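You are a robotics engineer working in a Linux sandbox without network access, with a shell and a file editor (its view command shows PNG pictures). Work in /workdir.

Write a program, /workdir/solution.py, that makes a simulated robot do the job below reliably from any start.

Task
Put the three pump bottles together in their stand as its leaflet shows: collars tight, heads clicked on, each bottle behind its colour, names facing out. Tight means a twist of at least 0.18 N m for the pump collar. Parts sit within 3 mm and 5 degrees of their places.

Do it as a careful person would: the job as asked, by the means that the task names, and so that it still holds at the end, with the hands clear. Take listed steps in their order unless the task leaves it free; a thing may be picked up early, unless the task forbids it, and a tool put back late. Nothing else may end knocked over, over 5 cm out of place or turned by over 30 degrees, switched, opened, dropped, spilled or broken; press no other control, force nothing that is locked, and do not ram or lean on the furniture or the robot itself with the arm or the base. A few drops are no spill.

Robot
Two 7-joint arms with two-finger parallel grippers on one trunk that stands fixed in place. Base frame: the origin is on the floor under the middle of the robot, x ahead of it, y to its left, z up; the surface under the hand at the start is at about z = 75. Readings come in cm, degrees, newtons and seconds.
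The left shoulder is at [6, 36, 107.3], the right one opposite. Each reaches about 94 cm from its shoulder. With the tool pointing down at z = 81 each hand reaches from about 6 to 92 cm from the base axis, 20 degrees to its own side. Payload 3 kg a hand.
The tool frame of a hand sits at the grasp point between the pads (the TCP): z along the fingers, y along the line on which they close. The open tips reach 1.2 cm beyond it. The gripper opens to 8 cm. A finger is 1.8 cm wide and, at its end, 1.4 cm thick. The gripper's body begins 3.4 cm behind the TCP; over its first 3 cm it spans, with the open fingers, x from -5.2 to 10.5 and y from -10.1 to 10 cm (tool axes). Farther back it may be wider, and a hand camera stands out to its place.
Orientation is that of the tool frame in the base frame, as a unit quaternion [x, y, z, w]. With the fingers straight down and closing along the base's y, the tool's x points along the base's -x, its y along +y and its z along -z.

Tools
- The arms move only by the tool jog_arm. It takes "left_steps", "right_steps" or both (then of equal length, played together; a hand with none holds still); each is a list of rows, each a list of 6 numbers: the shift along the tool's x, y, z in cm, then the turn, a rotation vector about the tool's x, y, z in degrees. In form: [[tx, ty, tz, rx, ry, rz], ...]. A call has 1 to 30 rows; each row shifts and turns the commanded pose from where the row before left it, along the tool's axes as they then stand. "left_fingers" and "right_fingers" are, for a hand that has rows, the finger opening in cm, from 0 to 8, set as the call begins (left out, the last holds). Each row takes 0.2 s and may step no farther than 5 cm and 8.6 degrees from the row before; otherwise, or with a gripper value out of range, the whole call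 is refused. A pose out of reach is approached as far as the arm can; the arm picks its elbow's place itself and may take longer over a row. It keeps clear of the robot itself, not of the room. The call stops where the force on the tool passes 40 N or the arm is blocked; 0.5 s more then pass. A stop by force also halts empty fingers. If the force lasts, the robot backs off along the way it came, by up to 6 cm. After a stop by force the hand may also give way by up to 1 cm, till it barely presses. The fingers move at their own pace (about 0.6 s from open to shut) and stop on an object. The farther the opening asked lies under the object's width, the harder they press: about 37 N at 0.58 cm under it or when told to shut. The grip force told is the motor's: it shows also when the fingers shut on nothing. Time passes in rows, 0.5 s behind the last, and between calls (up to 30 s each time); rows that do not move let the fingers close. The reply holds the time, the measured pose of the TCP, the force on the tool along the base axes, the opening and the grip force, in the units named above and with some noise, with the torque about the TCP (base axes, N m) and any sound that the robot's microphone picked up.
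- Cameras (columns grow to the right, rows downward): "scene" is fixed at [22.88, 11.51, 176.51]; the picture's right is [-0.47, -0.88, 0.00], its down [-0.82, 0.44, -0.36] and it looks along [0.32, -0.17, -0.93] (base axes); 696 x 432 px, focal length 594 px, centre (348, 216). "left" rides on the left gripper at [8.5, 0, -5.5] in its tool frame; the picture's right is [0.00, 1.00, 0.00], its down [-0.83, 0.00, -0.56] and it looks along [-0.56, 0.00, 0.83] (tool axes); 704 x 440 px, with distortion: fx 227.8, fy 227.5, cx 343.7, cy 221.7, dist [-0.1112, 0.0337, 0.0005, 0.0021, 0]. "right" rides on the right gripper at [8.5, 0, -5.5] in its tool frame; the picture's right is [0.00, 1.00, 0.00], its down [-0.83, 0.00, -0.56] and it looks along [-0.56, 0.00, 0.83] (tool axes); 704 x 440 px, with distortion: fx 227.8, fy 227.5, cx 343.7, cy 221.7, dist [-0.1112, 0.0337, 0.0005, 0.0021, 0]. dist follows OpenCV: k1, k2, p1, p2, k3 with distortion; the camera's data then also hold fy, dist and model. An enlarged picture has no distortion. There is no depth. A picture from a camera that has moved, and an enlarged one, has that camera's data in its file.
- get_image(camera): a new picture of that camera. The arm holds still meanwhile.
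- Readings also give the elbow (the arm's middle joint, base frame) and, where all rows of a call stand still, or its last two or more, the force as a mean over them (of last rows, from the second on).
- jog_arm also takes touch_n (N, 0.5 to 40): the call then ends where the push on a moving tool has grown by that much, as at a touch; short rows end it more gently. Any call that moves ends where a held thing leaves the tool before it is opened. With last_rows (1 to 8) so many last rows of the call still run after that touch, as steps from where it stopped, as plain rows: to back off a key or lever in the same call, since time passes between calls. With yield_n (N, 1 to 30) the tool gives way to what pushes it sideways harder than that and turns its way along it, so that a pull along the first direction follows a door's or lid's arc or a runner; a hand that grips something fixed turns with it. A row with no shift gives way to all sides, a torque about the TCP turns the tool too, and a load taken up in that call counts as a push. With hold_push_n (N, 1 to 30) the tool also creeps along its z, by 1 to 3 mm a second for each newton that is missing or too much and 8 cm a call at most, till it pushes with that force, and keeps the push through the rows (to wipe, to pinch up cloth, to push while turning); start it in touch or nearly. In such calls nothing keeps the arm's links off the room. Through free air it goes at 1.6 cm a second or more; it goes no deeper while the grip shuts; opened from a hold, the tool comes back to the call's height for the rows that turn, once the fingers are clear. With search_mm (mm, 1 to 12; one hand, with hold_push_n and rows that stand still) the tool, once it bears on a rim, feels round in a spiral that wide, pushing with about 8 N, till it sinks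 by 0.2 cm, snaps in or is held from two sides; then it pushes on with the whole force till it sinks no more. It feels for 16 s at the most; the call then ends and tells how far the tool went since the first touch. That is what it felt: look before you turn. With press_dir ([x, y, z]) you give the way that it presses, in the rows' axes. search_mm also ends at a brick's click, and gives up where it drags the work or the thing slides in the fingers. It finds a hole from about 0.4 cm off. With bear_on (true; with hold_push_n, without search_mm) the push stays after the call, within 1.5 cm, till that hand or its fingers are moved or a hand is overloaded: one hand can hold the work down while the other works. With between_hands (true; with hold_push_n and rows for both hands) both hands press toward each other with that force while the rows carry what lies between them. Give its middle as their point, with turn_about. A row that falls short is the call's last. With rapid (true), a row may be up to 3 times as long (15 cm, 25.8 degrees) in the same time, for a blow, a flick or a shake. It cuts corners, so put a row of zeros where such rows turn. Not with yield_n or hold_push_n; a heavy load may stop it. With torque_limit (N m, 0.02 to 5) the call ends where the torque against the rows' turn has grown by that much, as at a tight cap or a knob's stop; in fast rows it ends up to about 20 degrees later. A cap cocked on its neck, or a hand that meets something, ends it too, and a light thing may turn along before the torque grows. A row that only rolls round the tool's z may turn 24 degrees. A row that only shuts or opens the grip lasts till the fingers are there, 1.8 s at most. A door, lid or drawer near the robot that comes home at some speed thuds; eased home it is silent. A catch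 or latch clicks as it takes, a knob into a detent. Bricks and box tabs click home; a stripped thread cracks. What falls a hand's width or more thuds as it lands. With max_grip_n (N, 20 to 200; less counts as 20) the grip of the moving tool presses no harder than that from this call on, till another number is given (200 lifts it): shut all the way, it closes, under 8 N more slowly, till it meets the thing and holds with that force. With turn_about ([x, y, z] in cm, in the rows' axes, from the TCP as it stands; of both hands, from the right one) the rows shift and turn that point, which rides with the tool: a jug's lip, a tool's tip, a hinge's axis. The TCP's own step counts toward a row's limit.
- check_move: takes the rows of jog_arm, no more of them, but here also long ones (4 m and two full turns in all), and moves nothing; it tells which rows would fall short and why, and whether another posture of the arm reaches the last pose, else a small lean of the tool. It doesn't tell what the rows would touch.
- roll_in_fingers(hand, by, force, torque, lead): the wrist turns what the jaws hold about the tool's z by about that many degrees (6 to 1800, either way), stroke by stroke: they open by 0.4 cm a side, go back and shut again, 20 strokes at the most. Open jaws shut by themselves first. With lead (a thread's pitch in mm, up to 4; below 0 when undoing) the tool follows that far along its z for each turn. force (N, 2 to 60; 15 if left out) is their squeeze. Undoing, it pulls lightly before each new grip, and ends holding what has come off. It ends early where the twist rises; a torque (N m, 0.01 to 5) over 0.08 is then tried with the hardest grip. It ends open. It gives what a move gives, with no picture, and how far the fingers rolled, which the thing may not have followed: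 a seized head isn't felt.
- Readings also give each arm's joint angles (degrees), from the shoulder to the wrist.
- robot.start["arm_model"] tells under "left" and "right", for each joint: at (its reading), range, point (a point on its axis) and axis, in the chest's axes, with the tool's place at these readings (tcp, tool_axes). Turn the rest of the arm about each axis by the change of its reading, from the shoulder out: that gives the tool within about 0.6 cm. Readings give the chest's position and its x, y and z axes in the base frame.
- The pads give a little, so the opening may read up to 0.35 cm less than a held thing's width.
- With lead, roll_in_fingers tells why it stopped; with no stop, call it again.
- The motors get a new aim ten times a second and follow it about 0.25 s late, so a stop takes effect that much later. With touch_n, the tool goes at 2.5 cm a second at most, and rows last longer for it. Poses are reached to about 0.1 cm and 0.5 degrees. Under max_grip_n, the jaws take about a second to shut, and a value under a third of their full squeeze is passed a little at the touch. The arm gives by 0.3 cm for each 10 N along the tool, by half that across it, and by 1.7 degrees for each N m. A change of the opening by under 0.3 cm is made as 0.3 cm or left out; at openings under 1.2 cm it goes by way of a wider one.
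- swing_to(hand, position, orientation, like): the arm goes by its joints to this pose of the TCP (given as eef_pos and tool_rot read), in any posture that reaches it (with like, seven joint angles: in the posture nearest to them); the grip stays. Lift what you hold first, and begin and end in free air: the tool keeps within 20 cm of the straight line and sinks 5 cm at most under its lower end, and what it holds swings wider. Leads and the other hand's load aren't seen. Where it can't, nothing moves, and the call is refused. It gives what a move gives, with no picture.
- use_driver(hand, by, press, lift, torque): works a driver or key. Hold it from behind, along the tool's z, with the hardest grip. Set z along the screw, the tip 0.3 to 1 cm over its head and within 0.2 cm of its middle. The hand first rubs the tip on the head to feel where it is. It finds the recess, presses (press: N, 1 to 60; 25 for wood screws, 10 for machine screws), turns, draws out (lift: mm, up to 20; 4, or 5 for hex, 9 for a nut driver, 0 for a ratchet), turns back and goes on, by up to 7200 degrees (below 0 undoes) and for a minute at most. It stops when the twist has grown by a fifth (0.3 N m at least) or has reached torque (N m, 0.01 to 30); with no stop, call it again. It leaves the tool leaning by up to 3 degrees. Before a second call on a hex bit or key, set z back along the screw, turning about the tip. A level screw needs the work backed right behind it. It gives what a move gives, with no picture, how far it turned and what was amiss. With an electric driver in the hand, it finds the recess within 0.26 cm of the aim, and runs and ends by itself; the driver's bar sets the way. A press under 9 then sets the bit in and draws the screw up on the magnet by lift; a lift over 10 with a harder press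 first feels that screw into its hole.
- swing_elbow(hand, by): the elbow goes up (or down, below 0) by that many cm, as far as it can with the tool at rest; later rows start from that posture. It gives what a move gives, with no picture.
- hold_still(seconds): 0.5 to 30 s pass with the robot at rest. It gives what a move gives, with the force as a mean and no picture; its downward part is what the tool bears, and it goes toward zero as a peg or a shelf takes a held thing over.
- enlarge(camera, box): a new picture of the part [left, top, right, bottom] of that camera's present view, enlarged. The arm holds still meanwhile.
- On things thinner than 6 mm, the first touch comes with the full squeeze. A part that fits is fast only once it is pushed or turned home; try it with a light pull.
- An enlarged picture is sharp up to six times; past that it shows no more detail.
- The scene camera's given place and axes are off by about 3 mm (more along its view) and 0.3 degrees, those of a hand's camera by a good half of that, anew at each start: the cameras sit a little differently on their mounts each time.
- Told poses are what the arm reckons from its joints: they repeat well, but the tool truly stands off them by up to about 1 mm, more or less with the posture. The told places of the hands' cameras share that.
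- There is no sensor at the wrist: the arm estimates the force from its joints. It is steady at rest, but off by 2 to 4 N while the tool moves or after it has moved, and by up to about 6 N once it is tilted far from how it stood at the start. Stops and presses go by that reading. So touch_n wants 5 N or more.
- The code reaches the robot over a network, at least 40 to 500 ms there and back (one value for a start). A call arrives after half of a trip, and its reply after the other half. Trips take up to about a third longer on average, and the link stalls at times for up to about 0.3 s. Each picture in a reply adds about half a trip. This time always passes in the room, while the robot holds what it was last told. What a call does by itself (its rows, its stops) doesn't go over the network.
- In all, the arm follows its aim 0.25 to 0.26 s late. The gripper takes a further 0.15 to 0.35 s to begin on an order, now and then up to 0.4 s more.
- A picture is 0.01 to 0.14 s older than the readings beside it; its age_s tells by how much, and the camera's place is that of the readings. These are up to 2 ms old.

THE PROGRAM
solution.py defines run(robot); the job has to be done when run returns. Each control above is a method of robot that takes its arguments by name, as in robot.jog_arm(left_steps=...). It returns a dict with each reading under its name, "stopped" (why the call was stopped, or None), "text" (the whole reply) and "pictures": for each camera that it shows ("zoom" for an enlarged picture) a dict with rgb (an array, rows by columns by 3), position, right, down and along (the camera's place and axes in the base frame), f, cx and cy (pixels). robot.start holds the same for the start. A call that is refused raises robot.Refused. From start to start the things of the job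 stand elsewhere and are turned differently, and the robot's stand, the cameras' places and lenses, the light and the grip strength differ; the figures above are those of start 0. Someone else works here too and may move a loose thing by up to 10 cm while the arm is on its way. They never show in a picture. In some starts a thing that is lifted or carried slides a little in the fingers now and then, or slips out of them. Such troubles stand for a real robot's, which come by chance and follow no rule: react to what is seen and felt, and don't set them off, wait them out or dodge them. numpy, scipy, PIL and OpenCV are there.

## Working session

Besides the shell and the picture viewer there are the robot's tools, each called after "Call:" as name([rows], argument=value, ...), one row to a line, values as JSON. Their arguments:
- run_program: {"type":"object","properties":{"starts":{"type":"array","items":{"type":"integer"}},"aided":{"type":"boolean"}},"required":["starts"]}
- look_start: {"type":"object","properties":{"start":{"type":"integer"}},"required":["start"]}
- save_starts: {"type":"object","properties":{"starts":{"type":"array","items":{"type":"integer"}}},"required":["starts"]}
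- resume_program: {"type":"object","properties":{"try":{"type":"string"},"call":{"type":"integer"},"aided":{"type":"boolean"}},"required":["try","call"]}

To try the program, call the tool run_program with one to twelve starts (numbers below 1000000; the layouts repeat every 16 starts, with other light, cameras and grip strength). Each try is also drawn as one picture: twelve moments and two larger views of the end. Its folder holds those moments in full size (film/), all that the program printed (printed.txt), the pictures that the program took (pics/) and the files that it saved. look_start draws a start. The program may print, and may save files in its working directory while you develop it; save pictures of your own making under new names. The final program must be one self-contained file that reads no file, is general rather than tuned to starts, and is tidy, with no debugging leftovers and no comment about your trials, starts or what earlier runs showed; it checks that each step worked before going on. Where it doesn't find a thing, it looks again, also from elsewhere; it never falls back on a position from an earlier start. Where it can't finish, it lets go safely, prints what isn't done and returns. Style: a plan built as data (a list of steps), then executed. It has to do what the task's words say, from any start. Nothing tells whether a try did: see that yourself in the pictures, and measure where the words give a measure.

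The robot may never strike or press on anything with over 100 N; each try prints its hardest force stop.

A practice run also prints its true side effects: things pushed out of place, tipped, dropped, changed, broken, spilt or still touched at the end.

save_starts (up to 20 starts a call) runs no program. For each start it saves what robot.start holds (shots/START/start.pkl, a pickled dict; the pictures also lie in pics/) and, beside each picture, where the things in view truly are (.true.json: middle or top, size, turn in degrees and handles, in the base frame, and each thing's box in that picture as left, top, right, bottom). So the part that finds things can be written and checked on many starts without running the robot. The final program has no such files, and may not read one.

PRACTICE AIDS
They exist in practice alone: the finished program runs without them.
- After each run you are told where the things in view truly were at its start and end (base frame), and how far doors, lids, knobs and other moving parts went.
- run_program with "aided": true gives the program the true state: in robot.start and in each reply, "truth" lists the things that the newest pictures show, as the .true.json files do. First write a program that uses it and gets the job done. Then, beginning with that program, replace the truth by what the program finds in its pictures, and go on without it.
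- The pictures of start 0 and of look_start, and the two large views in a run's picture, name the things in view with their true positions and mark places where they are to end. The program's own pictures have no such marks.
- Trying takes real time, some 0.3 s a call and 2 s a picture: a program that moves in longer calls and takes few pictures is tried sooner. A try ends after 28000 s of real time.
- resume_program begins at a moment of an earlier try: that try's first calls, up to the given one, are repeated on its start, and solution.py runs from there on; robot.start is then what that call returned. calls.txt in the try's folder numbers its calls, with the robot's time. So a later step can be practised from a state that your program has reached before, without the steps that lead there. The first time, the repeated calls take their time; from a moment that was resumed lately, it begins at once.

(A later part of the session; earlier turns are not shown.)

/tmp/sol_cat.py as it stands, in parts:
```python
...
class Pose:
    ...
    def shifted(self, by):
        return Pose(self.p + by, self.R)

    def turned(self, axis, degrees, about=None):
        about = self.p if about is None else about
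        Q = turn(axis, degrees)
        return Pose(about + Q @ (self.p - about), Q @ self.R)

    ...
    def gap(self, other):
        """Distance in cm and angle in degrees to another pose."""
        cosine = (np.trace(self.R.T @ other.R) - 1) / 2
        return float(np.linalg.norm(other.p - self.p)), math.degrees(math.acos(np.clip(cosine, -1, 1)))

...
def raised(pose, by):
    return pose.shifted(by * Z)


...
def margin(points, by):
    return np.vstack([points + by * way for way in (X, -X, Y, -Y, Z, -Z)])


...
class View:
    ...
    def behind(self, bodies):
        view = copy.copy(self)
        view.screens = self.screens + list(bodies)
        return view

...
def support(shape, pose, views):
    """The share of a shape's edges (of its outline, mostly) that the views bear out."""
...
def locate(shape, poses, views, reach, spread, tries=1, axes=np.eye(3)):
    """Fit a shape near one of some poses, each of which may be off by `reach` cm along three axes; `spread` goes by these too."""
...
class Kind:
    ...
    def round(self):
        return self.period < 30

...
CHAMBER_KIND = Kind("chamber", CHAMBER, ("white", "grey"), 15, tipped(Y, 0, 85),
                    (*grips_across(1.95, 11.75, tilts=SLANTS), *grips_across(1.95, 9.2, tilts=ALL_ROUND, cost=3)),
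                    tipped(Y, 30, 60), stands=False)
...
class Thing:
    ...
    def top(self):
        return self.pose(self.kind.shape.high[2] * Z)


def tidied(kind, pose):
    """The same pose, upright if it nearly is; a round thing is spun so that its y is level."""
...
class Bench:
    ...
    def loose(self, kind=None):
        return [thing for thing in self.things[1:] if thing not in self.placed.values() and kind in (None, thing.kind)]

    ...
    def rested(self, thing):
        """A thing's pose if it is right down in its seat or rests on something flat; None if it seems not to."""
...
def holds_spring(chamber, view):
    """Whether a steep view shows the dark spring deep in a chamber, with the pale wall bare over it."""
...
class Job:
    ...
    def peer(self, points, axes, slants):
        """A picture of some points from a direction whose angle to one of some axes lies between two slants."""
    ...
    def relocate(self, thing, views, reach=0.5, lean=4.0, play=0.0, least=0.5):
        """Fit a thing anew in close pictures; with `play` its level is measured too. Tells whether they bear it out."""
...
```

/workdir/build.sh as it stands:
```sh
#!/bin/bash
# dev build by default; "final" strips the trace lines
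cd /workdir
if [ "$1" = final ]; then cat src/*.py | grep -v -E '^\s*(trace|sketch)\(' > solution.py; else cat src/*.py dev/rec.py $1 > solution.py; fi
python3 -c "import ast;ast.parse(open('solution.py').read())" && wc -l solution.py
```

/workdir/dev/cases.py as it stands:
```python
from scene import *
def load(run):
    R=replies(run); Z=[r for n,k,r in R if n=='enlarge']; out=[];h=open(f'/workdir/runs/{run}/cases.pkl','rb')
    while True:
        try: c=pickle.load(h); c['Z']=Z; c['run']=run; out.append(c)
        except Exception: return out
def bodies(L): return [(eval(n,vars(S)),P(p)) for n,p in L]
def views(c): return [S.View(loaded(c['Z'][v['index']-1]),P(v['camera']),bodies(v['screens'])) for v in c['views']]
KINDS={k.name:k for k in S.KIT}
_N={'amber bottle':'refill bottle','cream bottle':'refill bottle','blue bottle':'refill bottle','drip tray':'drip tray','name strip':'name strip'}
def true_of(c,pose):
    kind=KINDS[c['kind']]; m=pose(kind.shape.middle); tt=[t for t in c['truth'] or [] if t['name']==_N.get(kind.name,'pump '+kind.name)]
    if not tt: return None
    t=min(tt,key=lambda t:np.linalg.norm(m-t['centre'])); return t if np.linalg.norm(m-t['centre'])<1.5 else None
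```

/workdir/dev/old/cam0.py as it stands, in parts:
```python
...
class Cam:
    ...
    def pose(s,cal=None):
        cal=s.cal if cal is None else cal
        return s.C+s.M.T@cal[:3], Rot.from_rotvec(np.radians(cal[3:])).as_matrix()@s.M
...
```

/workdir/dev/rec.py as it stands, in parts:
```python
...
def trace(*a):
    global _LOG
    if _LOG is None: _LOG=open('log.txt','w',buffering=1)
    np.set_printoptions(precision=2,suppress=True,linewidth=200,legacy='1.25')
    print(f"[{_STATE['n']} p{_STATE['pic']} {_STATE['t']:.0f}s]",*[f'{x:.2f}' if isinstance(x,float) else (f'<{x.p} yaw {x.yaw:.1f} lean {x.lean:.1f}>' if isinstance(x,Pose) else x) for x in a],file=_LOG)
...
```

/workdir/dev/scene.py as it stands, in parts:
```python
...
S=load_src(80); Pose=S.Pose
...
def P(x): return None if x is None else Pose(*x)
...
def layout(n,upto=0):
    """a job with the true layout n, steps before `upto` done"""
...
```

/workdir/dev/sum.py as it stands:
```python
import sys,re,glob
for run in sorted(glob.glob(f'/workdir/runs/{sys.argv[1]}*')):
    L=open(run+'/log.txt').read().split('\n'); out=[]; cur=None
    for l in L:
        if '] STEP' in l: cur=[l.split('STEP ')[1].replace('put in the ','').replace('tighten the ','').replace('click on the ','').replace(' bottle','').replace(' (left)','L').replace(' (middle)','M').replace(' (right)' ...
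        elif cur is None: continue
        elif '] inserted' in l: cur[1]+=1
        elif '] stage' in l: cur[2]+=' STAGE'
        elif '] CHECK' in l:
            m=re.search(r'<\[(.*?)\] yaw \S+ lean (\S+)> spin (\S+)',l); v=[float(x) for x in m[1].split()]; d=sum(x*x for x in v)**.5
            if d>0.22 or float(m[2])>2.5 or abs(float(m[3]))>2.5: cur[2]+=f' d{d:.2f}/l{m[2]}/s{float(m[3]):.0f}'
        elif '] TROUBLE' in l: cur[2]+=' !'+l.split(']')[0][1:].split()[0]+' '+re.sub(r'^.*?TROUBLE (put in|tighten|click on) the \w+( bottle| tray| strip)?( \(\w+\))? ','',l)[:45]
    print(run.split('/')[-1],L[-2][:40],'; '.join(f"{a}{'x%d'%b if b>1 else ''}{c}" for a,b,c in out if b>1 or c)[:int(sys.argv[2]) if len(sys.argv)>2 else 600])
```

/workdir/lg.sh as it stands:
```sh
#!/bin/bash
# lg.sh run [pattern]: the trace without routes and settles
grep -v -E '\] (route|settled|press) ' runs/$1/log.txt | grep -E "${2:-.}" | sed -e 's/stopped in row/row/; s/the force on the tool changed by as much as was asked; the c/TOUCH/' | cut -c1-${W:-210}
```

```bash
cd /workdir && cat > /tmp/a.py <<'E'
from cases import *
X,Y,Z=np.eye(3)
# back_out test: hover pictures with the chamber seated, and the one with it lifted along
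for run in ('024_start65','024_start72','024_start76'):
    for c in load(run):
        if c['what']=='relocate' and c['kind']=='chamber' and c['caller']=='find_hosts' and c['n']<640:
            vs=[views(c)[-1].behind(bodies(c['others']))]; pose=P(c['pose'])
            r=[S.support(S.CHAMBER,S.locate(S.CHAMBER,[S.raised(pose,h)],vs,(0.25,0.25,0.3),(0.1,0.1,0.1,1,1,0)),vs) for h in (0,3.1,4.3)]
            print(run[-2:],c['n'],np.round(r,2),end=' | ')
    print()
# rested
j=layout(6); 
for t in j.bench.loose():
    if t.pose and t.pose.lean>5:
        t.pose=S.tidied(t.kind,t.pose.turned(X,3).shifted((0,0,.2))); r=j.bench.rested(t); print(t.kind.name,t.middle,t.pose.lean,r(t.kind.shape.middle),r.lean,t.pose.gap(r))
j=layout(12)
for t in j.bench.loose():
    if t.pose:
        t.pose=S.tidied(t.kind,t.pose.turned(X,3).shifted((0,0,.2))); r=j.bench.rested(t); print(t.kind.name[:6],r and np.round(t.pose.gap(r),1),r and round(r.lean),end=' | ')
E
./py /tmp/a.py
```

```text
65 304 [0.96 0.42 0.41] | 65 319 [0.96 0.44 0.38] | 65 335 [0.96 0.4  0.4 ] | 65 350 [0.95 0.37 0.39] | 65 365 [0.96 0.39 0.39] | 65 378 [0.96 0.4  0.42] | 65 492 [0.93 0.37 0.39] | 65 505 [0.93 0.36 0.37] | 65 517 [0.93 0.44 0.44] | 65 533 [0.49 0.63 0.84] | 
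72 322 [0.97 0.41 0.34] | 72 364 [0.89 0.44 0.38] | 72 379 [0.89 0.46 0.35] | 72 391 [0.93 0.39 0.4 ] | 72 403 [0.87 0.44 0.4 ] | 72 419 [0.9  0.46 0.4 ] | 72 432 [0.88 0.39 0.41] | 72 489 [0.88 0.45 0.38] | 72 505 [0.88 0.37 0.35] | 72 545 [0.93 0.36 0.37] | 72 582 [0.96 0.42 0.46] | 72 638 [0.89 0.45 0.42] | 
76 340 [0.93 0.41 0.45] | 76 398 [0.95 0.44 0.37] | 76 412 [0.94 0.46 0.36] | 76 425 [0.93 0.46 0.33] | 76 441 [0.94 0.46 0.4 ] | 76 454 [0.93 0.41 0.39] | 76 470 [0.92 0.41 0.39] | 76 513 [0.92 0.5  0.39] | 76 553 [0.95 0.32 0.34] | 76 610 [0.86 0.42 0.48] | 
piston [68.7   44.207 75.899] 92.28007475095127 [68.7   44.207 75.6  ] 95.0 (0.19988161169484664, 2.719925249048582)
amber  [0.2 0. ] 0 | blue b [0.2 0. ] 0 | cream  [0.2 0. ] 0 | drip t [0.1 0. ] 0 | name s [0.2 0. ] 0 | chambe [0.2 0. ] 0 | chambe [0.2 0. ] 0 | chambe [0.2 0. ] 0 | piston [0.2 0. ] 0 | piston [0.2 0. ] 0 | piston [0.2 0. ] 0 | collar [0.2 0. ] 0 | collar [0.2 0. ] 0 | collar [0.2 0. ] 0 | head [0.2 0. ] 0 | head [0.2 0. ] 0 | head [0.2 0. ] 0 | spring [0.2 0.6] 90 | spring [0.2 0. ] 0 | spring [0.2 0. ] 0 | 
```

```bash
cd /workdir && cat > dev/x_empty.py <<'E'
_check=Job.check
def _ck(s,step):
    r=_check(s,step)
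    if step.kind is CHAMBER_KIND:
        th=s.bench.placed[step]; v=s.peer(margin(th.top[None],2.0),[Z],(17,28)); s.relocate(th,[v],lean=2.0); trace('EMPTY'); holds_spring(th,v)
    return r
Job.check=_ck
E
./build.sh dev/x_empty.py
```

```text
2081 solution.py
```

Call:
run_program(starts=[81,86,88,92,84,95], aided=true)

```text
start 81: the program ran to its end; ended at 1630 s after 1262 calls; force stops 0; side effects: none; picture: runs/025_start81/film.png
truly, at the start (base frame, cm): refill bottle middle [76.0, 8.5, 82.4], turned -90.0 degrees; pump chamber middle [76.0, -26.5, 82.5], turned -90.0 degrees; pump spring middle [62.5, 14.3, 77.7], turned 2.0 degrees; pump piston middle [66.2, 26.8, 78.3], turned -59.0 degrees; refill bottle middle [76.0, 16.9, 82.4], turned -86.0 degrees; pump chamber middle [76.0, -34.0, 82.5], turned -90.0 degrees; pump spring middle [62.6, 18.4, 77.7], turned -52.0 degrees; pump piston middle [48.8, 22.5, 77.1], turned 159.0 degrees; refill bottle middle [76.0, 25.3, 82.4], turned -93.0 degrees; pump chamber middle [76.0, -41.5, 82.5], turned -90.0 degrees; pump spring middle [69.7, 8.3, 77.7], turned -75.0 degrees; pump piston middle [57.1, 19.8, 78.3], turned 34.0 degrees; drip tray middle [54.1, -5.6, 77.0], turned -60.0 degrees; name strip middle [53.5, 16.0, 77.6], turned -90.0 degrees; pump collar middle [67.0, -26.5, 77.6], turned -90.0 degrees; pump head middle [57.1, -26.5, 77.2], turned -90.0 degrees
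truly, at the end (base frame, cm): refill bottle middle [73.7, -1.6, 83.2], turned -90.0 degrees; pump chamber middle [73.8, -1.7, 84.3], turned -89.0 degrees; pump spring middle [73.7, -9.0, 87.9], turned 2.0 degrees; pump piston middle [73.7, -1.7, 91.5], turned -58.0 degrees; refill bottle middle [73.7, -9.1, 83.2], turned -90.0 degrees; pump chamber middle [73.7, -9.0, 84.3], turned -89.0 degrees; pump spring middle [73.7, -1.7, 87.9], turned -81.0 degrees; pump piston middle [73.7, -9.0, 91.5], turned -167.0 degrees; refill bottle middle [73.8, -16.4, 83.2], turned -90.0 degrees; pump chamber middle [73.8, -16.5, 84.3], turned -89.0 degrees; pump spring middle [73.9, -16.5, 87.9], turned -73.0 degrees; pump piston middle [73.8, -16.4, 91.5], turned 36.0 degrees; drip tray middle [68.4, -8.9, 78.6], turned -90.0 degrees; name strip middle [66.0, -9.0, 79.2], turned -90.0 degrees; pump collar middle [73.8, -16.4, 89.6], turned -83.0 degrees; pump head middle [72.4, -1.7, 93.6], turned -90.0 degrees
tighten the collar (left): the collar is not where it was
All steps are done.

start 86: the program ran to its end; ended at 3033 s after 2394 calls; force stops 1, the hardest at 40 N; side effects: none; picture: runs/025_start86/film.png
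truly, at the start (base frame, cm): refill bottle middle [76.0, 18.5, 82.4], turned -90.0 degrees; pump chamber middle [76.0, -16.5, 82.5], turned -90.0 degrees; pump spring middle [61.6, 13.8, 77.7], turned -60.0 degrees; pump piston middle [68.7, 44.2, 75.6], turned -25.0 degrees; refill bottle middle [76.0, 26.9, 82.4], turned -86.0 degrees; pump chamber middle [76.0, -24.0, 82.5], turned -90.0 degrees; pump spring middle [52.4, 0.3, 77.7], turned -175.0 degrees; pump piston middle [48.5, 14.6, 77.1], turned 1.0 degrees; refill bottle middle [76.0, 35.3, 82.4], turned -93.0 degrees; pump chamber middle [76.0, -31.5, 82.5], turned -90.0 degrees; pump spring middle [64.5, 39.9, 77.7], turned -99.0 degrees; pump piston middle [64.7, 27.2, 78.3], turned -143.0 degrees; drip tray middle [56.0, 1.0, 77.0], turned -90.0 degrees; name strip middle [53.5, 26.0, 77.6], turned -90.0 degrees; pump collar middle [67.0, -16.5, 77.6], turned -90.0 degrees; pump head middle [57.1, -16.5, 77.2], turned -90.0 degrees
truly, at the end (base frame, cm): refill bottle middle [73.7, 8.4, 83.2], turned -90.0 degrees; pump chamber middle [73.8, 8.4, 84.3], turned -89.0 degrees; pump spring middle [73.7, 1.0, 87.9], turned -6.0 degrees; pump piston middle [73.7, -6.4, 91.5], turned 17.0 degrees; refill bottle middle [73.7, 1.0, 83.2], turned -90.0 degrees; pump chamber middle [73.8, 1.0, 84.3], turned -91.0 degrees; pump spring middle [73.8, -6.4, 87.9], turned -176.0 degrees; pump piston middle [73.7, 1.0, 91.5], turned 1.0 degrees; refill bottle middle [73.7, -6.4, 83.2], turned -90.0 degrees; pump chamber middle [73.7, -6.4, 84.3], turned -90.0 degrees; pump spring middle [73.8, 8.3, 87.9], turned -99.0 degrees; pump piston middle [73.8, 8.4, 91.5], turned -142.0 degrees; drip tray middle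 [68.4, 1.1, 79.0], turned -90.0 degrees; name strip middle [51.8, 1.1, 77.6], turned -91.0 degrees; pump collar middle [73.7, 8.4, 89.6], turned -113.0 degrees; pump head middle [72.4, 8.4, 93.6], turned -90.0 degrees
put in the name strip: the name strip would not go in
put in the name strip: the name strip would not go in
put in the name strip: the name strip would not go in
put in the name strip: the name strip would not go in
put in the name strip: the name strip would not go in
put in the name strip: the name strip would not go in
put in the name strip: the name strip would not go in
put in the name strip: the name strip would not go in
Not done: put in the name strip

start 88: the program ran to its end; ended at 1777 s after 1314 calls; force stops 0; side effects: none; picture: runs/025_start88/film.png
truly, at the start (base frame, cm): refill bottle middle [71.0, 8.5, 82.4], turned -90.0 degrees; pump chamber middle [71.0, -26.5, 82.5], turned -90.0 degrees; pump spring middle [52.2, -12.5, 77.7], turned -170.0 degrees; pump piston middle [75.2, -4.9, 78.3], turned 146.0 degrees; refill bottle middle [71.0, 16.9, 82.4], turned -86.0 degrees; pump chamber middle [71.0, -34.0, 82.5], turned -90.0 degrees; pump spring middle [45.6, -5.3, 77.7], turned 37.0 degrees; pump piston middle [44.9, 16.7, 78.3], turned 88.0 degrees; refill bottle middle [71.0, 25.3, 82.4], turned -93.0 degrees; pump chamber middle [71.0, -41.5, 82.5], turned -90.0 degrees; pump spring middle [63.9, 27.8, 77.7], turned 42.0 degrees; pump piston middle [51.5, 22.4, 78.3], turned 129.0 degrees; drip tray middle [56.3, -13.0, 77.0], turned -86.0 degrees; name strip middle [48.5, 16.0, 77.6], turned -90.0 degrees; pump collar middle [62.0, -26.5, 77.6], turned -90.0 degrees; pump head middle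 [52.1, -26.5, 77.2], turned -90.0 degrees
truly, at the end (base frame, cm): refill bottle middle [68.7, -1.7, 83.2], turned -90.0 degrees; pump chamber middle [68.8, -1.6, 84.3], turned -88.0 degrees; pump spring middle [68.7, -16.4, 87.9], turned -170.0 degrees; pump piston middle [68.6, -16.4, 91.5], turned 165.0 degrees; refill bottle middle [68.7, -9.1, 83.2], turned -90.0 degrees; pump chamber middle [68.7, -9.1, 84.3], turned -88.0 degrees; pump spring middle [68.6, -9.0, 87.9], turned -2.0 degrees; pump piston middle [68.7, -9.1, 91.5], turned 89.0 degrees; refill bottle middle [68.6, -16.4, 83.2], turned -90.0 degrees; pump chamber middle [68.6, -16.4, 84.3], turned -90.0 degrees; pump spring middle [68.8, -1.7, 87.9], turned 43.0 degrees; pump piston middle [68.7, -1.7, 91.5], turned 130.0 degrees; drip tray middle [63.4, -8.9, 78.6], turned -90.0 degrees; name strip middle [61.0, -9.1, 79.2], turned -90.0 degrees; pump collar middle [68.7, -1.7, 89.6], turned -129.0 degrees; pump head middle [67.4, -1.6, 93.6], turned -90.0 degrees
put in the name strip: the name strip would not go in
All steps are done.

start 92: the program ran to its end; ended at 1759 s after 1270 calls; force stops 0; side effects: none; picture: runs/025_start92/film.png
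truly, at the start (base frame, cm): refill bottle middle [61.0, 13.5, 82.4], turned -90.0 degrees; pump chamber middle [61.0, -21.5, 82.5], turned -90.0 degrees; pump spring middle [32.9, 11.5, 75.6], turned 78.0 degrees; pump piston middle [41.5, 23.6, 78.3], turned -75.0 degrees; refill bottle middle [61.0, 21.9, 82.4], turned -86.0 degrees; pump chamber middle [61.0, -29.0, 82.5], turned -90.0 degrees; pump spring middle [42.5, 20.0, 77.7], turned -59.0 degrees; pump piston middle [45.9, -0.8, 78.3], turned 132.0 degrees; refill bottle middle [61.0, 30.3, 82.4], turned -93.0 degrees; pump chamber middle [61.0, -36.5, 82.5], turned -90.0 degrees; pump spring middle [65.3, -2.9, 77.7], turned 90.0 degrees; pump piston middle [35.1, 23.9, 78.3], turned -24.0 degrees; drip tray middle [39.3, -7.7, 77.0], turned 77.0 degrees; name strip middle [38.5, 21.0, 77.6], turned -90.0 degrees; pump collar middle [52.0, -21.5, 77.6], turned -90.0 degrees; pump head middle [45.1, -23.6, 77.2], turned 12.0 degrees
truly, at the end (base frame, cm): refill bottle middle [58.7, 3.3, 83.2], turned -90.0 degrees; pump chamber middle [58.7, 3.3, 84.3], turned -89.0 degrees; pump piston middle [58.7, -4.1, 91.5], turned -76.0 degrees; refill bottle middle [58.6, -4.1, 83.2], turned -90.0 degrees; pump chamber middle [58.7, -4.1, 84.3], turned -91.0 degrees; pump spring middle [58.7, 3.3, 87.9], turned -117.0 degrees; pump piston middle [58.7, -11.5, 91.5], turned 104.0 degrees; refill bottle middle [58.7, -11.5, 83.2], turned -90.0 degrees; pump spring middle [58.7, -4.1, 87.9], turned 89.0 degrees; pump piston middle [58.7, 3.3, 91.5], turned -24.0 degrees; drip tray middle [53.4, -4.1, 78.6], turned -90.0 degrees; name strip middle [51.0, -4.0, 79.2], turned -90.0 degrees; pump collar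 middle [58.7, 3.3, 89.6], turned -129.0 degrees; pump head middle [57.4, 3.3, 93.6], turned -90.0 degrees; pump collar middle [58.6, -4.1, 89.6], turned -114.0 degrees; pump head middle [57.3, -4.1, 93.7], turned -90.0 degrees
put in the spring (right): neither hand can take the spring
put in the drip tray: the drip tray would not go in
All steps are done.

start 84: the program ran to its end; ended at 1970 s after 1441 calls; force stops 1, the hardest at 73 N; side effects: none; picture: runs/025_start84/film.png
truly, at the start (base frame, cm): refill bottle middle [76.0, 3.5, 82.4], turned -90.0 degrees; pump chamber middle [76.0, -31.5, 82.5], turned -90.0 degrees; pump spring middle [59.7, -12.5, 77.7], turned 164.0 degrees; pump piston middle [55.6, -25.4, 78.3], turned 140.0 degrees; refill bottle middle [76.0, 11.9, 82.4], turned -86.0 degrees; pump chamber middle [76.0, -39.0, 82.5], turned -90.0 degrees; pump spring middle [67.6, 16.9, 77.7], turned -114.0 degrees; pump piston middle [65.9, 25.8, 78.3], turned 122.0 degrees; refill bottle middle [76.0, 20.3, 82.4], turned -93.0 degrees; pump chamber middle [76.0, -46.5, 82.5], turned -90.0 degrees; pump spring middle [50.7, -4.8, 77.7], turned -32.0 degrees; pump piston middle [60.2, -0.6, 78.3], turned -98.0 degrees; drip tray middle [50.2, -19.3, 77.0], turned -91.0 degrees; name strip middle [53.5, 11.0, 77.6], turned -90.0 degrees; pump collar middle [67.0, -31.5, 77.6], turned -90.0 degrees; pump head middle [57.1, -31.5, 77.2], turned -90.0 degrees
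truly, at the end (base frame, cm): refill bottle middle [73.7, -6.7, 83.2], turned -90.0 degrees; pump chamber middle [73.6, -6.6, 84.3], turned -89.0 degrees; pump spring middle [73.5, -21.4, 87.9], turned 172.0 degrees; pump piston middle [73.6, -21.4, 91.5], turned 150.0 degrees; refill bottle middle [73.7, -14.0, 83.2], turned -90.0 degrees; pump chamber middle [73.7, -14.0, 84.3], turned -96.0 degrees; pump spring middle [73.6, -6.6, 87.9], turned -89.0 degrees; pump piston middle [73.7, -6.6, 91.5], turned 76.0 degrees; refill bottle middle [73.6, -21.4, 83.2], turned -89.0 degrees; pump chamber middle [73.6, -21.4, 84.3], turned -58.0 degrees; pump spring middle [73.6, -14.0, 87.9], turned -38.0 degrees; pump piston middle [73.7, -14.0, 91.5], turned -104.0 degrees; drip tray middle [68.4, -13.9, 78.6], turned -90.0 degrees; name strip middle [53.5, 11.0, 77.6], turned -90.0 degrees; pump collar middle [73.6, -21.4, 89.6], turned -38.0 degrees; pump head middle [72.3, -6.6, 93.6], turned -90.0 degrees
put in the spring (left): the left arm stopped: stopped in row 2 (left hand): the held thing left the tool; the commanded pose is now the measured one
tighten the collar (left): the collar is not where it was
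put in the drip tray: the drip tray does not sit in its place
put in the drip tray: the fingers did not get the drip tray
put in the drip tray: the right arm stopped: stopped in row 10 (right hand): the arm was blocked (hand on something outside); the commanded pose is now the measured one
put in the drip tray: the right arm stopped: stopped in row 4 (right hand): the force on the tool passed its limit at 73 N (the readings are from after the stop); the commanded pose is now the measured one
put in the drip tray: the right arm stopped: stopped in row 4 (right hand): the arm was blocked (hand on something outside); the commanded pose is now the measured one
put in the drip tray: the fingers did not get the drip tray
put in the drip tray: the right arm stopped: stopped in row 9 (right hand): the arm was blocked (hand on something outside); the commanded pose is now the measured one
put in the drip tray: the right arm stopped: stopped in row 4 (right hand): the arm was blocked; the commanded pose is now the measured one
Not done: put in the drip tray, put in the name strip

start 95: the program ran to its end; ended at 2266 s after 1510 calls; force stops 1, the hardest at 69 N; side effects: none; picture: runs/025_start95/film.png
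truly, at the start (base frame, cm): refill bottle middle [61.0, 13.5, 82.4], turned -90.0 degrees; pump chamber middle [61.0, -21.5, 82.5], turned -90.0 degrees; pump spring middle [42.3, 10.5, 77.7], turned -41.0 degrees; pump piston middle [34.6, 27.8, 78.3], turned 40.0 degrees; refill bottle middle [61.0, 21.9, 82.4], turned -86.0 degrees; pump chamber middle [61.0, -29.0, 82.5], turned -90.0 degrees; pump spring middle [50.3, 17.0, 77.7], turned -123.0 degrees; pump piston middle [50.1, 26.7, 78.3], turned -47.0 degrees; refill bottle middle [61.0, 30.3, 82.4], turned -93.0 degrees; pump chamber middle [61.0, -36.5, 82.5], turned -90.0 degrees; pump spring middle [47.5, 14.4, 77.7], turned -88.0 degrees; pump piston middle [50.6, 12.8, 78.3], turned -140.0 degrees; drip tray middle [33.4, -6.6, 76.6], turned -87.0 degrees; name strip middle [38.5, 21.0, 77.6], turned -90.0 degrees; pump collar middle [52.0, -21.5, 77.6], turned -90.0 degrees; pump head middle [41.9, -20.2, 77.2], turned 179.0 degrees
truly, at the end (base frame, cm): refill bottle middle [58.7, 3.4, 83.2], turned -90.0 degrees; pump chamber middle [58.7, 3.4, 84.3], turned -90.0 degrees; pump spring middle [58.6, -11.5, 87.9], turned -32.0 degrees; pump piston middle [58.7, 3.4, 91.5], turned 38.0 degrees; refill bottle middle [58.7, -4.0, 83.2], turned -90.0 degrees; pump chamber middle [58.7, -4.0, 84.3], turned -89.0 degrees; pump spring middle [58.8, 3.3, 87.9], turned -175.0 degrees; pump piston middle [58.6, -4.0, 91.5], turned -48.0 degrees; refill bottle middle [58.6, -11.4, 83.2], turned -89.0 degrees; pump chamber middle [58.6, -11.5, 84.3], turned -83.0 degrees; pump spring middle [58.5, -4.0, 87.9], turned -74.0 degrees; pump piston middle [58.6, -11.5, 91.5], turned -135.0 degrees;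 drip tray middle [53.6, -3.9, 79.1], turned 90.0 degrees; name strip middle [38.5, 21.0, 77.6], turned -90.0 degrees; pump collar middle [58.7, 3.4, 89.6], turned -98.0 degrees; pump head middle [57.2, -11.5, 93.6], turned -90.0 degrees
click on the head (right): the head is not where it was
put in the drip tray: the right arm stopped: stopped in row 3 (right hand): the held thing left the tool; the commanded pose is now the measured one
put in the drip tray: the drip tray does not sit in its place
put in the drip tray: the drip tray is not where it was
put in the drip tray: the drip tray is not where it was
put in the drip tray: the right arm stopped: stopped in row 7 (right hand): the force on the tool passed its limit at 69 N (the readings are from after the stop); the commanded pose is now the measured one
put in the drip tray: the right arm stopped: stopped in row 4 (right hand): the arm was blocked (hand on something outside); the commanded pose is now the measured one
put in the drip tray: the right arm stopped: stopped in row 4 (right hand): the arm was blocked; the commanded pose is now the measured one
put in the drip tray: the right arm stopped: stopped in row 4 (right hand): the arm was blocked (hand on something outside); the commanded pose is now the measured one
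Not done: put in the drip tray, put in the name strip
```

```bash
cd /workdir && python3 dev/sum.py 025 500; grep -h -A1 EMPTY runs/025*/log.txt | grep sunk | awk '{printf "%s@%.0f ", $(NF-1), $NF}'; echo; echo spring; for f in runs/025*/log.txt; do awk '/EMPTY/{s=1;next} /sunk/{if(!s)printf "%s@%.0f ", $(NF-1), $NF; s=0}' $f; done; echo; grep -h "] names" runs/025*/log.txt | awk '{printf "%s/%s ",$5,$6}'
```

```text
025_start81 [1262 p207 1630s] cpu 144.59 collarL !624 the collar is not where it was; collarLx2; collarR STAGE; headR d0.32/l0.6/s-0 d0.25/l0.5/s-0; drip tray STAGE d0.22/l0.6/s-0
025_start84 [1441 p308 1970s] cpu 239.65 chamberMx2; springL !339 the left arm stopped: stopped in row 2 (left ; collarL !674 the collar is not where it was; collarR STAGE; drip tray d0.31/l0.9/s0 !1168 the drip tray does not sit in its place; drip tray !1199 the fingers did not get the drip tray; drip tray !1239 the right arm stopped: stopped in row 10 (rig; drip tray !1276 the right arm stopped: stopped in row 4 (righ; drip tray !1313 the right arm stopped: stopped in row 4 (righ; drip tray !1362 the fingers did not get the drip tray
025_start86 [2394 p511 3033s] cpu 299.74 blue d0.25/l1.8/s3; pistonR STAGE STAGE; collarL STAGE; collarM d0.23/l0.6/s1; drip tray d0.29/l0.9/s-0; name stripx6 !1267 the name strip would not go in; name stripx6 !1408 the name strip would not go in; name stripx6 !1582 the name strip would not go in; name stripx6 !1738 the name strip would not go in; name stripx6 !1896 the name strip would not go in; name stripx6 !2055 the name strip would not go in; name stripx6 !2220 the name strip would not go in; name stripx6 !2382 the name strip woul
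025_start88 [1314 p227 1777s] cpu 154.57 amber STAGE; pistonLx2; headM d0.26/l0.1/s-0; headR d0.26/l0.5/s0; name stripx6 !1228 the name strip would not go in
025_start92 [1270 p233 1759s] cpu 168.38 amber STAGE; springR !409 neither hand can take the spring; headR d0.28/l0.6/s-0; drip trayx6 !1116 the drip tray would not go in; drip trayx2
025_start95 [1510 p319 2266s] cpu 243.33 headR STAGE !1010 the head is not where it was; headR d0.29/l0.5/s-0; drip tray STAGE !1138 the right arm stopped: stopped in row 3 (righ; drip trayx6 d0.35/l8.1/s-0 !1270 the drip tray does not sit in its place; drip tray !1315 the drip tray is not where it was; drip tray !1359 the drip tray is not where it was; drip tray !1398 the right arm stopped: stopped in row 7 (righ; drip tray !1435 the right arm stopped: stopped in row 4 (righ; drip tray !1472 the right arm stopped: stopped in row 4 (ri
0.83@26 0.95@26 1.08@24 0.91@25 1.17@22 1.12@22 0.95@24 0.86@24 0.96@25 0.94@22 1.07@21 1.14@21 0.83@24 0.89@23 0.95@23 0.78@24 0.82@24 0.87@24 
spring
1.63@26 1.87@26 2.13@24 1.91@25 1.92@22 1.96@22 2.03@24 1.73@25 1.86@24 1.88@25 1.80@22 1.97@22 1.80@24 1.83@22 1.85@23 1.85@22 1.64@21 1.83@24 
1.00/1.46 -1.00/1.40 1.00/1.45 -1.00/1.32 -1.00/1.69 -1.00/1.71 -1.00/1.81 -1.00/1.73 -1.00/1.69 -1.00/1.56 1.00/1.60 -1.00/1.62 -1.00/1.53 1.00/1.53 -1.00/1.56 
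```

```bash
cd /workdir && for s in 86 84; do echo == $s; W=185 ./lg.sh 025_start$s | sed -n '/STEP put in the drip/,$p' | grep -v -E "found|relocated stand|check_move" | head -32; done
```

```text
== 86
[1107 p174 1515s] STEP put in the drip tray
[1108 p174 1515s] transfer drip tray <[55.77  1.04 76.22] yaw -0.1 lean 0.0> right cost 0.00 open 1.80 height 0.00
[1117 p176 1526s] relocated drip tray <[55.95  1.06 76.28] yaw -0.2 lean 0.5> moved [0.18 0.01 0.06] 0 0.99 [vs truth [-0.05 -0.04  0.13] yaw 0 tilt 0]
[1125 p176 1536s] gripped drip tray 0.23 [ 2.3 -1.2  1.5]
[1137 p180 1544s] hold drip tray kept [-0.3  -0.04  0.17] 1.30 slid [-0.33 -0.01  0.56] 0.82 [0.98 0.96] [vs truth [-0.02 -0.06  0.  ] yaw 0 tilt 2]
[1140 p180 1551s] inserted drip tray height -0.02 end 0.00 [ 0.6 -1.7  2.5] [vs truth [ 0.02  0.01 -0.45] yaw 0 tilt 3]
[1149 p182 1560s] relocated drip tray <[68.46  1.45 77.72] yaw -0.1 lean 0.9> moved [ 0.07  0.28 -0.04] 0.75 0.94 [vs truth [ 0.06  0.34 -0.53] yaw 0 tilt 2]
[1149 p182 1560s] CHECK put in the drip tray <[ 0.07  0.28 -0.04] yaw -0.1 lean 0.9> spin -0.11
[1149 p182 1560s] STEP put in the name strip
[1155 p183 1572s] names 1.00 1.45
[1156 p183 1572s] transfer name strip <[53.4  26.04 76.52] yaw 0.0 lean 0.0> left cost 0.00 open 2.00 height 0.00
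[1163 p185 1580s] relocated name strip <[53.52 25.9  76.3 ] yaw 0.0 lean 0.1> moved [ 0.13 -0.13 -0.22] 0 1.00 [vs truth [ 0.02 -0.1   0.1 ] yaw 0 tilt 0]
[1171 p185 1589s] gripped name strip 0.31 [ 1.3 -0.8 -0.9]
[1182 p189 1597s] hold name strip kept [-0.    0.    0.02] 0.03 slid [-0.    0.    0.02] 0.04 [1. 1.] [vs truth [ 0.02 -0.05  0.08] yaw 0 tilt 1]
[1186 p189 1605s] stop left row 10 (left hand): the force on the tool changed by as much as was asked; the  [66.   10.21 81.71] for [65.96 10.21 81.18] [0.7 0.4 1.2]
[1186 p189 1605s] inserted name strip height 0.41 end 0.00 [0.7 0.4 1.2] [vs truth [-0.05 -0.03 -0.02] yaw 0 tilt 1]
[1196 p193 1611s] hold name strip kept [ 0.03  0.01 -0.  ] 0.19 slid [-0.2   0.    0.12] 1.31 [0.99 0.99] [vs truth [-0.01 -0.08  0.1 ] yaw 0 tilt 1]
[1203 p193 1623s] stop left row 10 (left hand): the force on the tool changed by as much as was asked; the  [66.09 10.22 81.75] for [65.99 10.22 81.21] [ 1.8 -0.4  2.4]
[1203 p193 1623s] inserted name strip height 0.35 end 0.00 [ 1.8 -0.4  2.4] [vs truth [ 0.05 -0.11  0.02] yaw 0 tilt 0]
[1213 p197 1629s] hold name strip kept [-0.02 -0.    0.01] 0.15 slid [-0.21 -0.    0.1 ] 1.17 [0.99 0.99] [vs truth [-0.02 -0.1   0.03] yaw 0 tilt 0]
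[1218 p197 1638s] stop left row 10 (left hand): the force on the tool changed by as much as was asked; the  [66.   10.33 81.73] for [65.96 10.39 81.22] [ 1.4 -1.3  2.8]
[1218 p197 1638s] inserted name strip height 0.40 end 0.00 [ 1.4 -1.3  2.8] [vs truth [-0.03 -0.12  0.08] yaw 0 tilt 1]
[1228 p201 1645s] hold name strip kept [-0.01  0.01  0.01] 0.08 slid [-0.01  0.    0.01] 0.11 [0.99 0.99] [vs truth [-0.01 -0.11  0.07] yaw 0 tilt 0]
[1235 p201 1656s] stop left row 10 (left hand): the force on the tool changed by as much as was asked; the  [66.03 10.08 81.74] for [65.96 10.04 81.22] [ 0.9 -0.1  1. ]
[1235 p201 1656s] inserted name strip height 0.35 end 0.00 [ 0.9 -0.1  1. ] [vs truth [ 0.03 -0.06 -0.07] yaw 0 tilt 1]
[1245 p205 1662s] hold name strip kept [ 0.17  0.01 -0.06] 1.00 slid [-0.19  0.    0.11] 1.23 [1.   0.99] [vs truth [-0.03 -0.08  0.03] yaw 0 tilt 2]
[1251 p205 1671s] stop left row 5 (left hand): TOUCH [65.78 10.24 82.2 ] for [65.82 10.24 81.19] [ 2.1 -0.2 -1.1]
[1251 p205 1671s] inserted name strip height 0.82 end 0.00 [ 2.1 -0.2 -1.1] [vs truth [-0.05 -0.1   0.08] yaw 0 tilt 0]
[1261 p209 1678s] hold name strip kept [-0.04 -0.01  0.01] 0.22 slid [-0.23 -0.    0.1 ] 1.44 [1.   0.99] [vs truth [-0.01 -0.11  0.01] yaw 0 tilt 1]
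[1266 p209 1687s] stop left row 9 (left hand): TOUCH [66.08 10.18 81.73] for [66.13 10.22 81.21] [ 1.6 -0.6  1. ]
[1266 p209 1687s] inserted name strip height 0.43 end 0.00 [ 1.6 -0.6  1. ] [vs truth [ 0.06 -0.07  0.  ] yaw 0 tilt 1]
[1267 p209 1688s] TROUBLE put in the name strip the name strip would not go in
== 84
[1128 p192 1463s] STEP put in the drip tray
[1129 p192 1463s] transfer drip tray <[ 49.99 -19.33  76.18] yaw -1.2 lean 0.0> right cost 0.00 open 1.80 height 0.00
[1138 p194 1474s] relocated drip tray <[ 50.22 -19.24  76.23] yaw -1.2 lean 0.4> moved [0.24 0.08 0.05] 0 0.99 [vs truth [0.02 0.06 0.08] yaw -1 tilt 0]
[1143 p194 1480s] gripped drip tray 0.23 [-1.6  3.5 -3.6]
[1155 p198 1488s] hold drip tray kept [-0.13 -0.03  0.11] 0.85 slid [-0.18 -0.    0.34] 0.63 [0.99 0.98] [vs truth [ 0.    0.1  -0.05] yaw 0 tilt 1]
[1159 p198 1496s] inserted drip tray height -0.02 end 0.00 [-2.2  3.1 -1.7] [vs truth [ 0.09  0.06 -0.09] yaw 0 tilt 1]
[1168 p200 1504s] relocated drip tray <[ 68.51 -13.67  77.5 ] yaw 0.1 lean 0.9> moved [ 0.04  0.18 -0.25] 0.75 0.99 [vs truth [ 0.11  0.22 -0.25] yaw 0 tilt 0]
[1168 p200 1504s] CHECK put in the drip tray <[ 0.04  0.18 -0.25] yaw 0.1 lean 0.9> spin 0.15
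[1168 p200 1504s] TROUBLE put in the drip tray the drip tray does not sit in its place
[1168 p200 1504s] STEP put in the drip tray
[1187 p208 1529s] transfer drip tray <[44.79 30.23 75.02] yaw -0.3 lean 0.0> left cost 0.00 open 1.80 height 0.00
[1195 p210 1549s] relocated drip tray <[44.34 30.57 75.  ] yaw -0.1 lean 0.3> moved [-0.45  0.34 -0.02] 0 0.47 
[1195 p210 1549s] relocated drip tray <[43.95 30.59 74.87] yaw -0.3 lean 0.3> moved [-0.84  0.36 -0.15] 0.30 0.66 
[1199 p210 1554s] gripped drip tray 0.00 [0.4 0.3 1.1]
[1199 p210 1554s] TROUBLE put in the drip tray the fingers did not get the drip tray
[1199 p210 1554s] STEP put in the drip tray
[1237 p226 1628s] transfer drip tray <[ 44.6  -73.67  75.06] yaw 0.0 lean 0.0> right cost 0.00 open 1.80 height 0.00
[1239 p226 1632s] stop right row 10 (right hand): the arm was blocked (hand on something outside); the comma [ 40.92 -65.78  96.12] for [ 38.27 -82.4   82.63] [ 0.  -0.5 -3.1]
[1239 p226 1632s] TROUBLE put in the drip tray the right arm stopped: row 10 (right hand): the arm was blocked (hand on something outside); the commanded pose is now the measured one
[1239 p226 1632s] STEP put in the drip tray
[1274 p242 1680s] transfer drip tray <[ 44.57 -73.67  75.03] yaw -0.1 lean 0.0> right cost 0.00 open 1.80 height 0.00
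[1276 p242 1689s] stop right row 4 (right hand): the force on the tool passed its limit at 73 N (the reading [ 54.26 -65.39  98.87] for [ 38.22 -82.39  82.59] [-0.9  2.3 -2.4]
[1276 p242 1689s] TROUBLE put in the drip tray the right arm stopped: row 4 (right hand): the force on the tool passed its limit at 73 N (the readings are from after the stop); the comm
[1276 p242 1689s] STEP put in the drip tray
[1286 p246 1704s] short left [ 62.33  -4.31 104.25] for [ 62.72  -3.89 104.23] 0.48 [ 12.8  41.6  32.4  65.8 -11.1  89.4  41. ]
[1311 p258 1738s] transfer drip tray <[ 44.61 -73.63  75.03] yaw -0.0 lean 0.0> right cost 0.00 open 1.80 height 0.00
[1313 p258 1747s] stop right row 4 (right hand): the arm was blocked (hand on something outside); the comman [ 54.35 -65.29  98.94] for [ 38.28 -82.35  82.63] [-2.2  2.4 -0.6]
[1313 p258 1747s] TROUBLE put in the drip tray the right arm stopped: row 4 (right hand): the arm was blocked (hand on something outside); the commanded pose is now the measured one
[1313 p258 1747s] STEP put in the drip tray
[1349 p274 1816s] transfer drip tray <[44.74 33.45 75.08] yaw -0.3 lean 0.0> left cost 0.00 open 1.80 height 0.00
[1357 p276 1824s] relocated drip tray <[43.96 33.31 75.  ] yaw -0.3 lean 0.2> moved [-0.77 -0.14 -0.07] 0 0.66 
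[1357 p276 1824s] relocated drip tray <[43.98 33.22 74.78] yaw -0.3 lean 0.1> moved [-0.76 -0.22 -0.3 ] 0.30 0.66 
```

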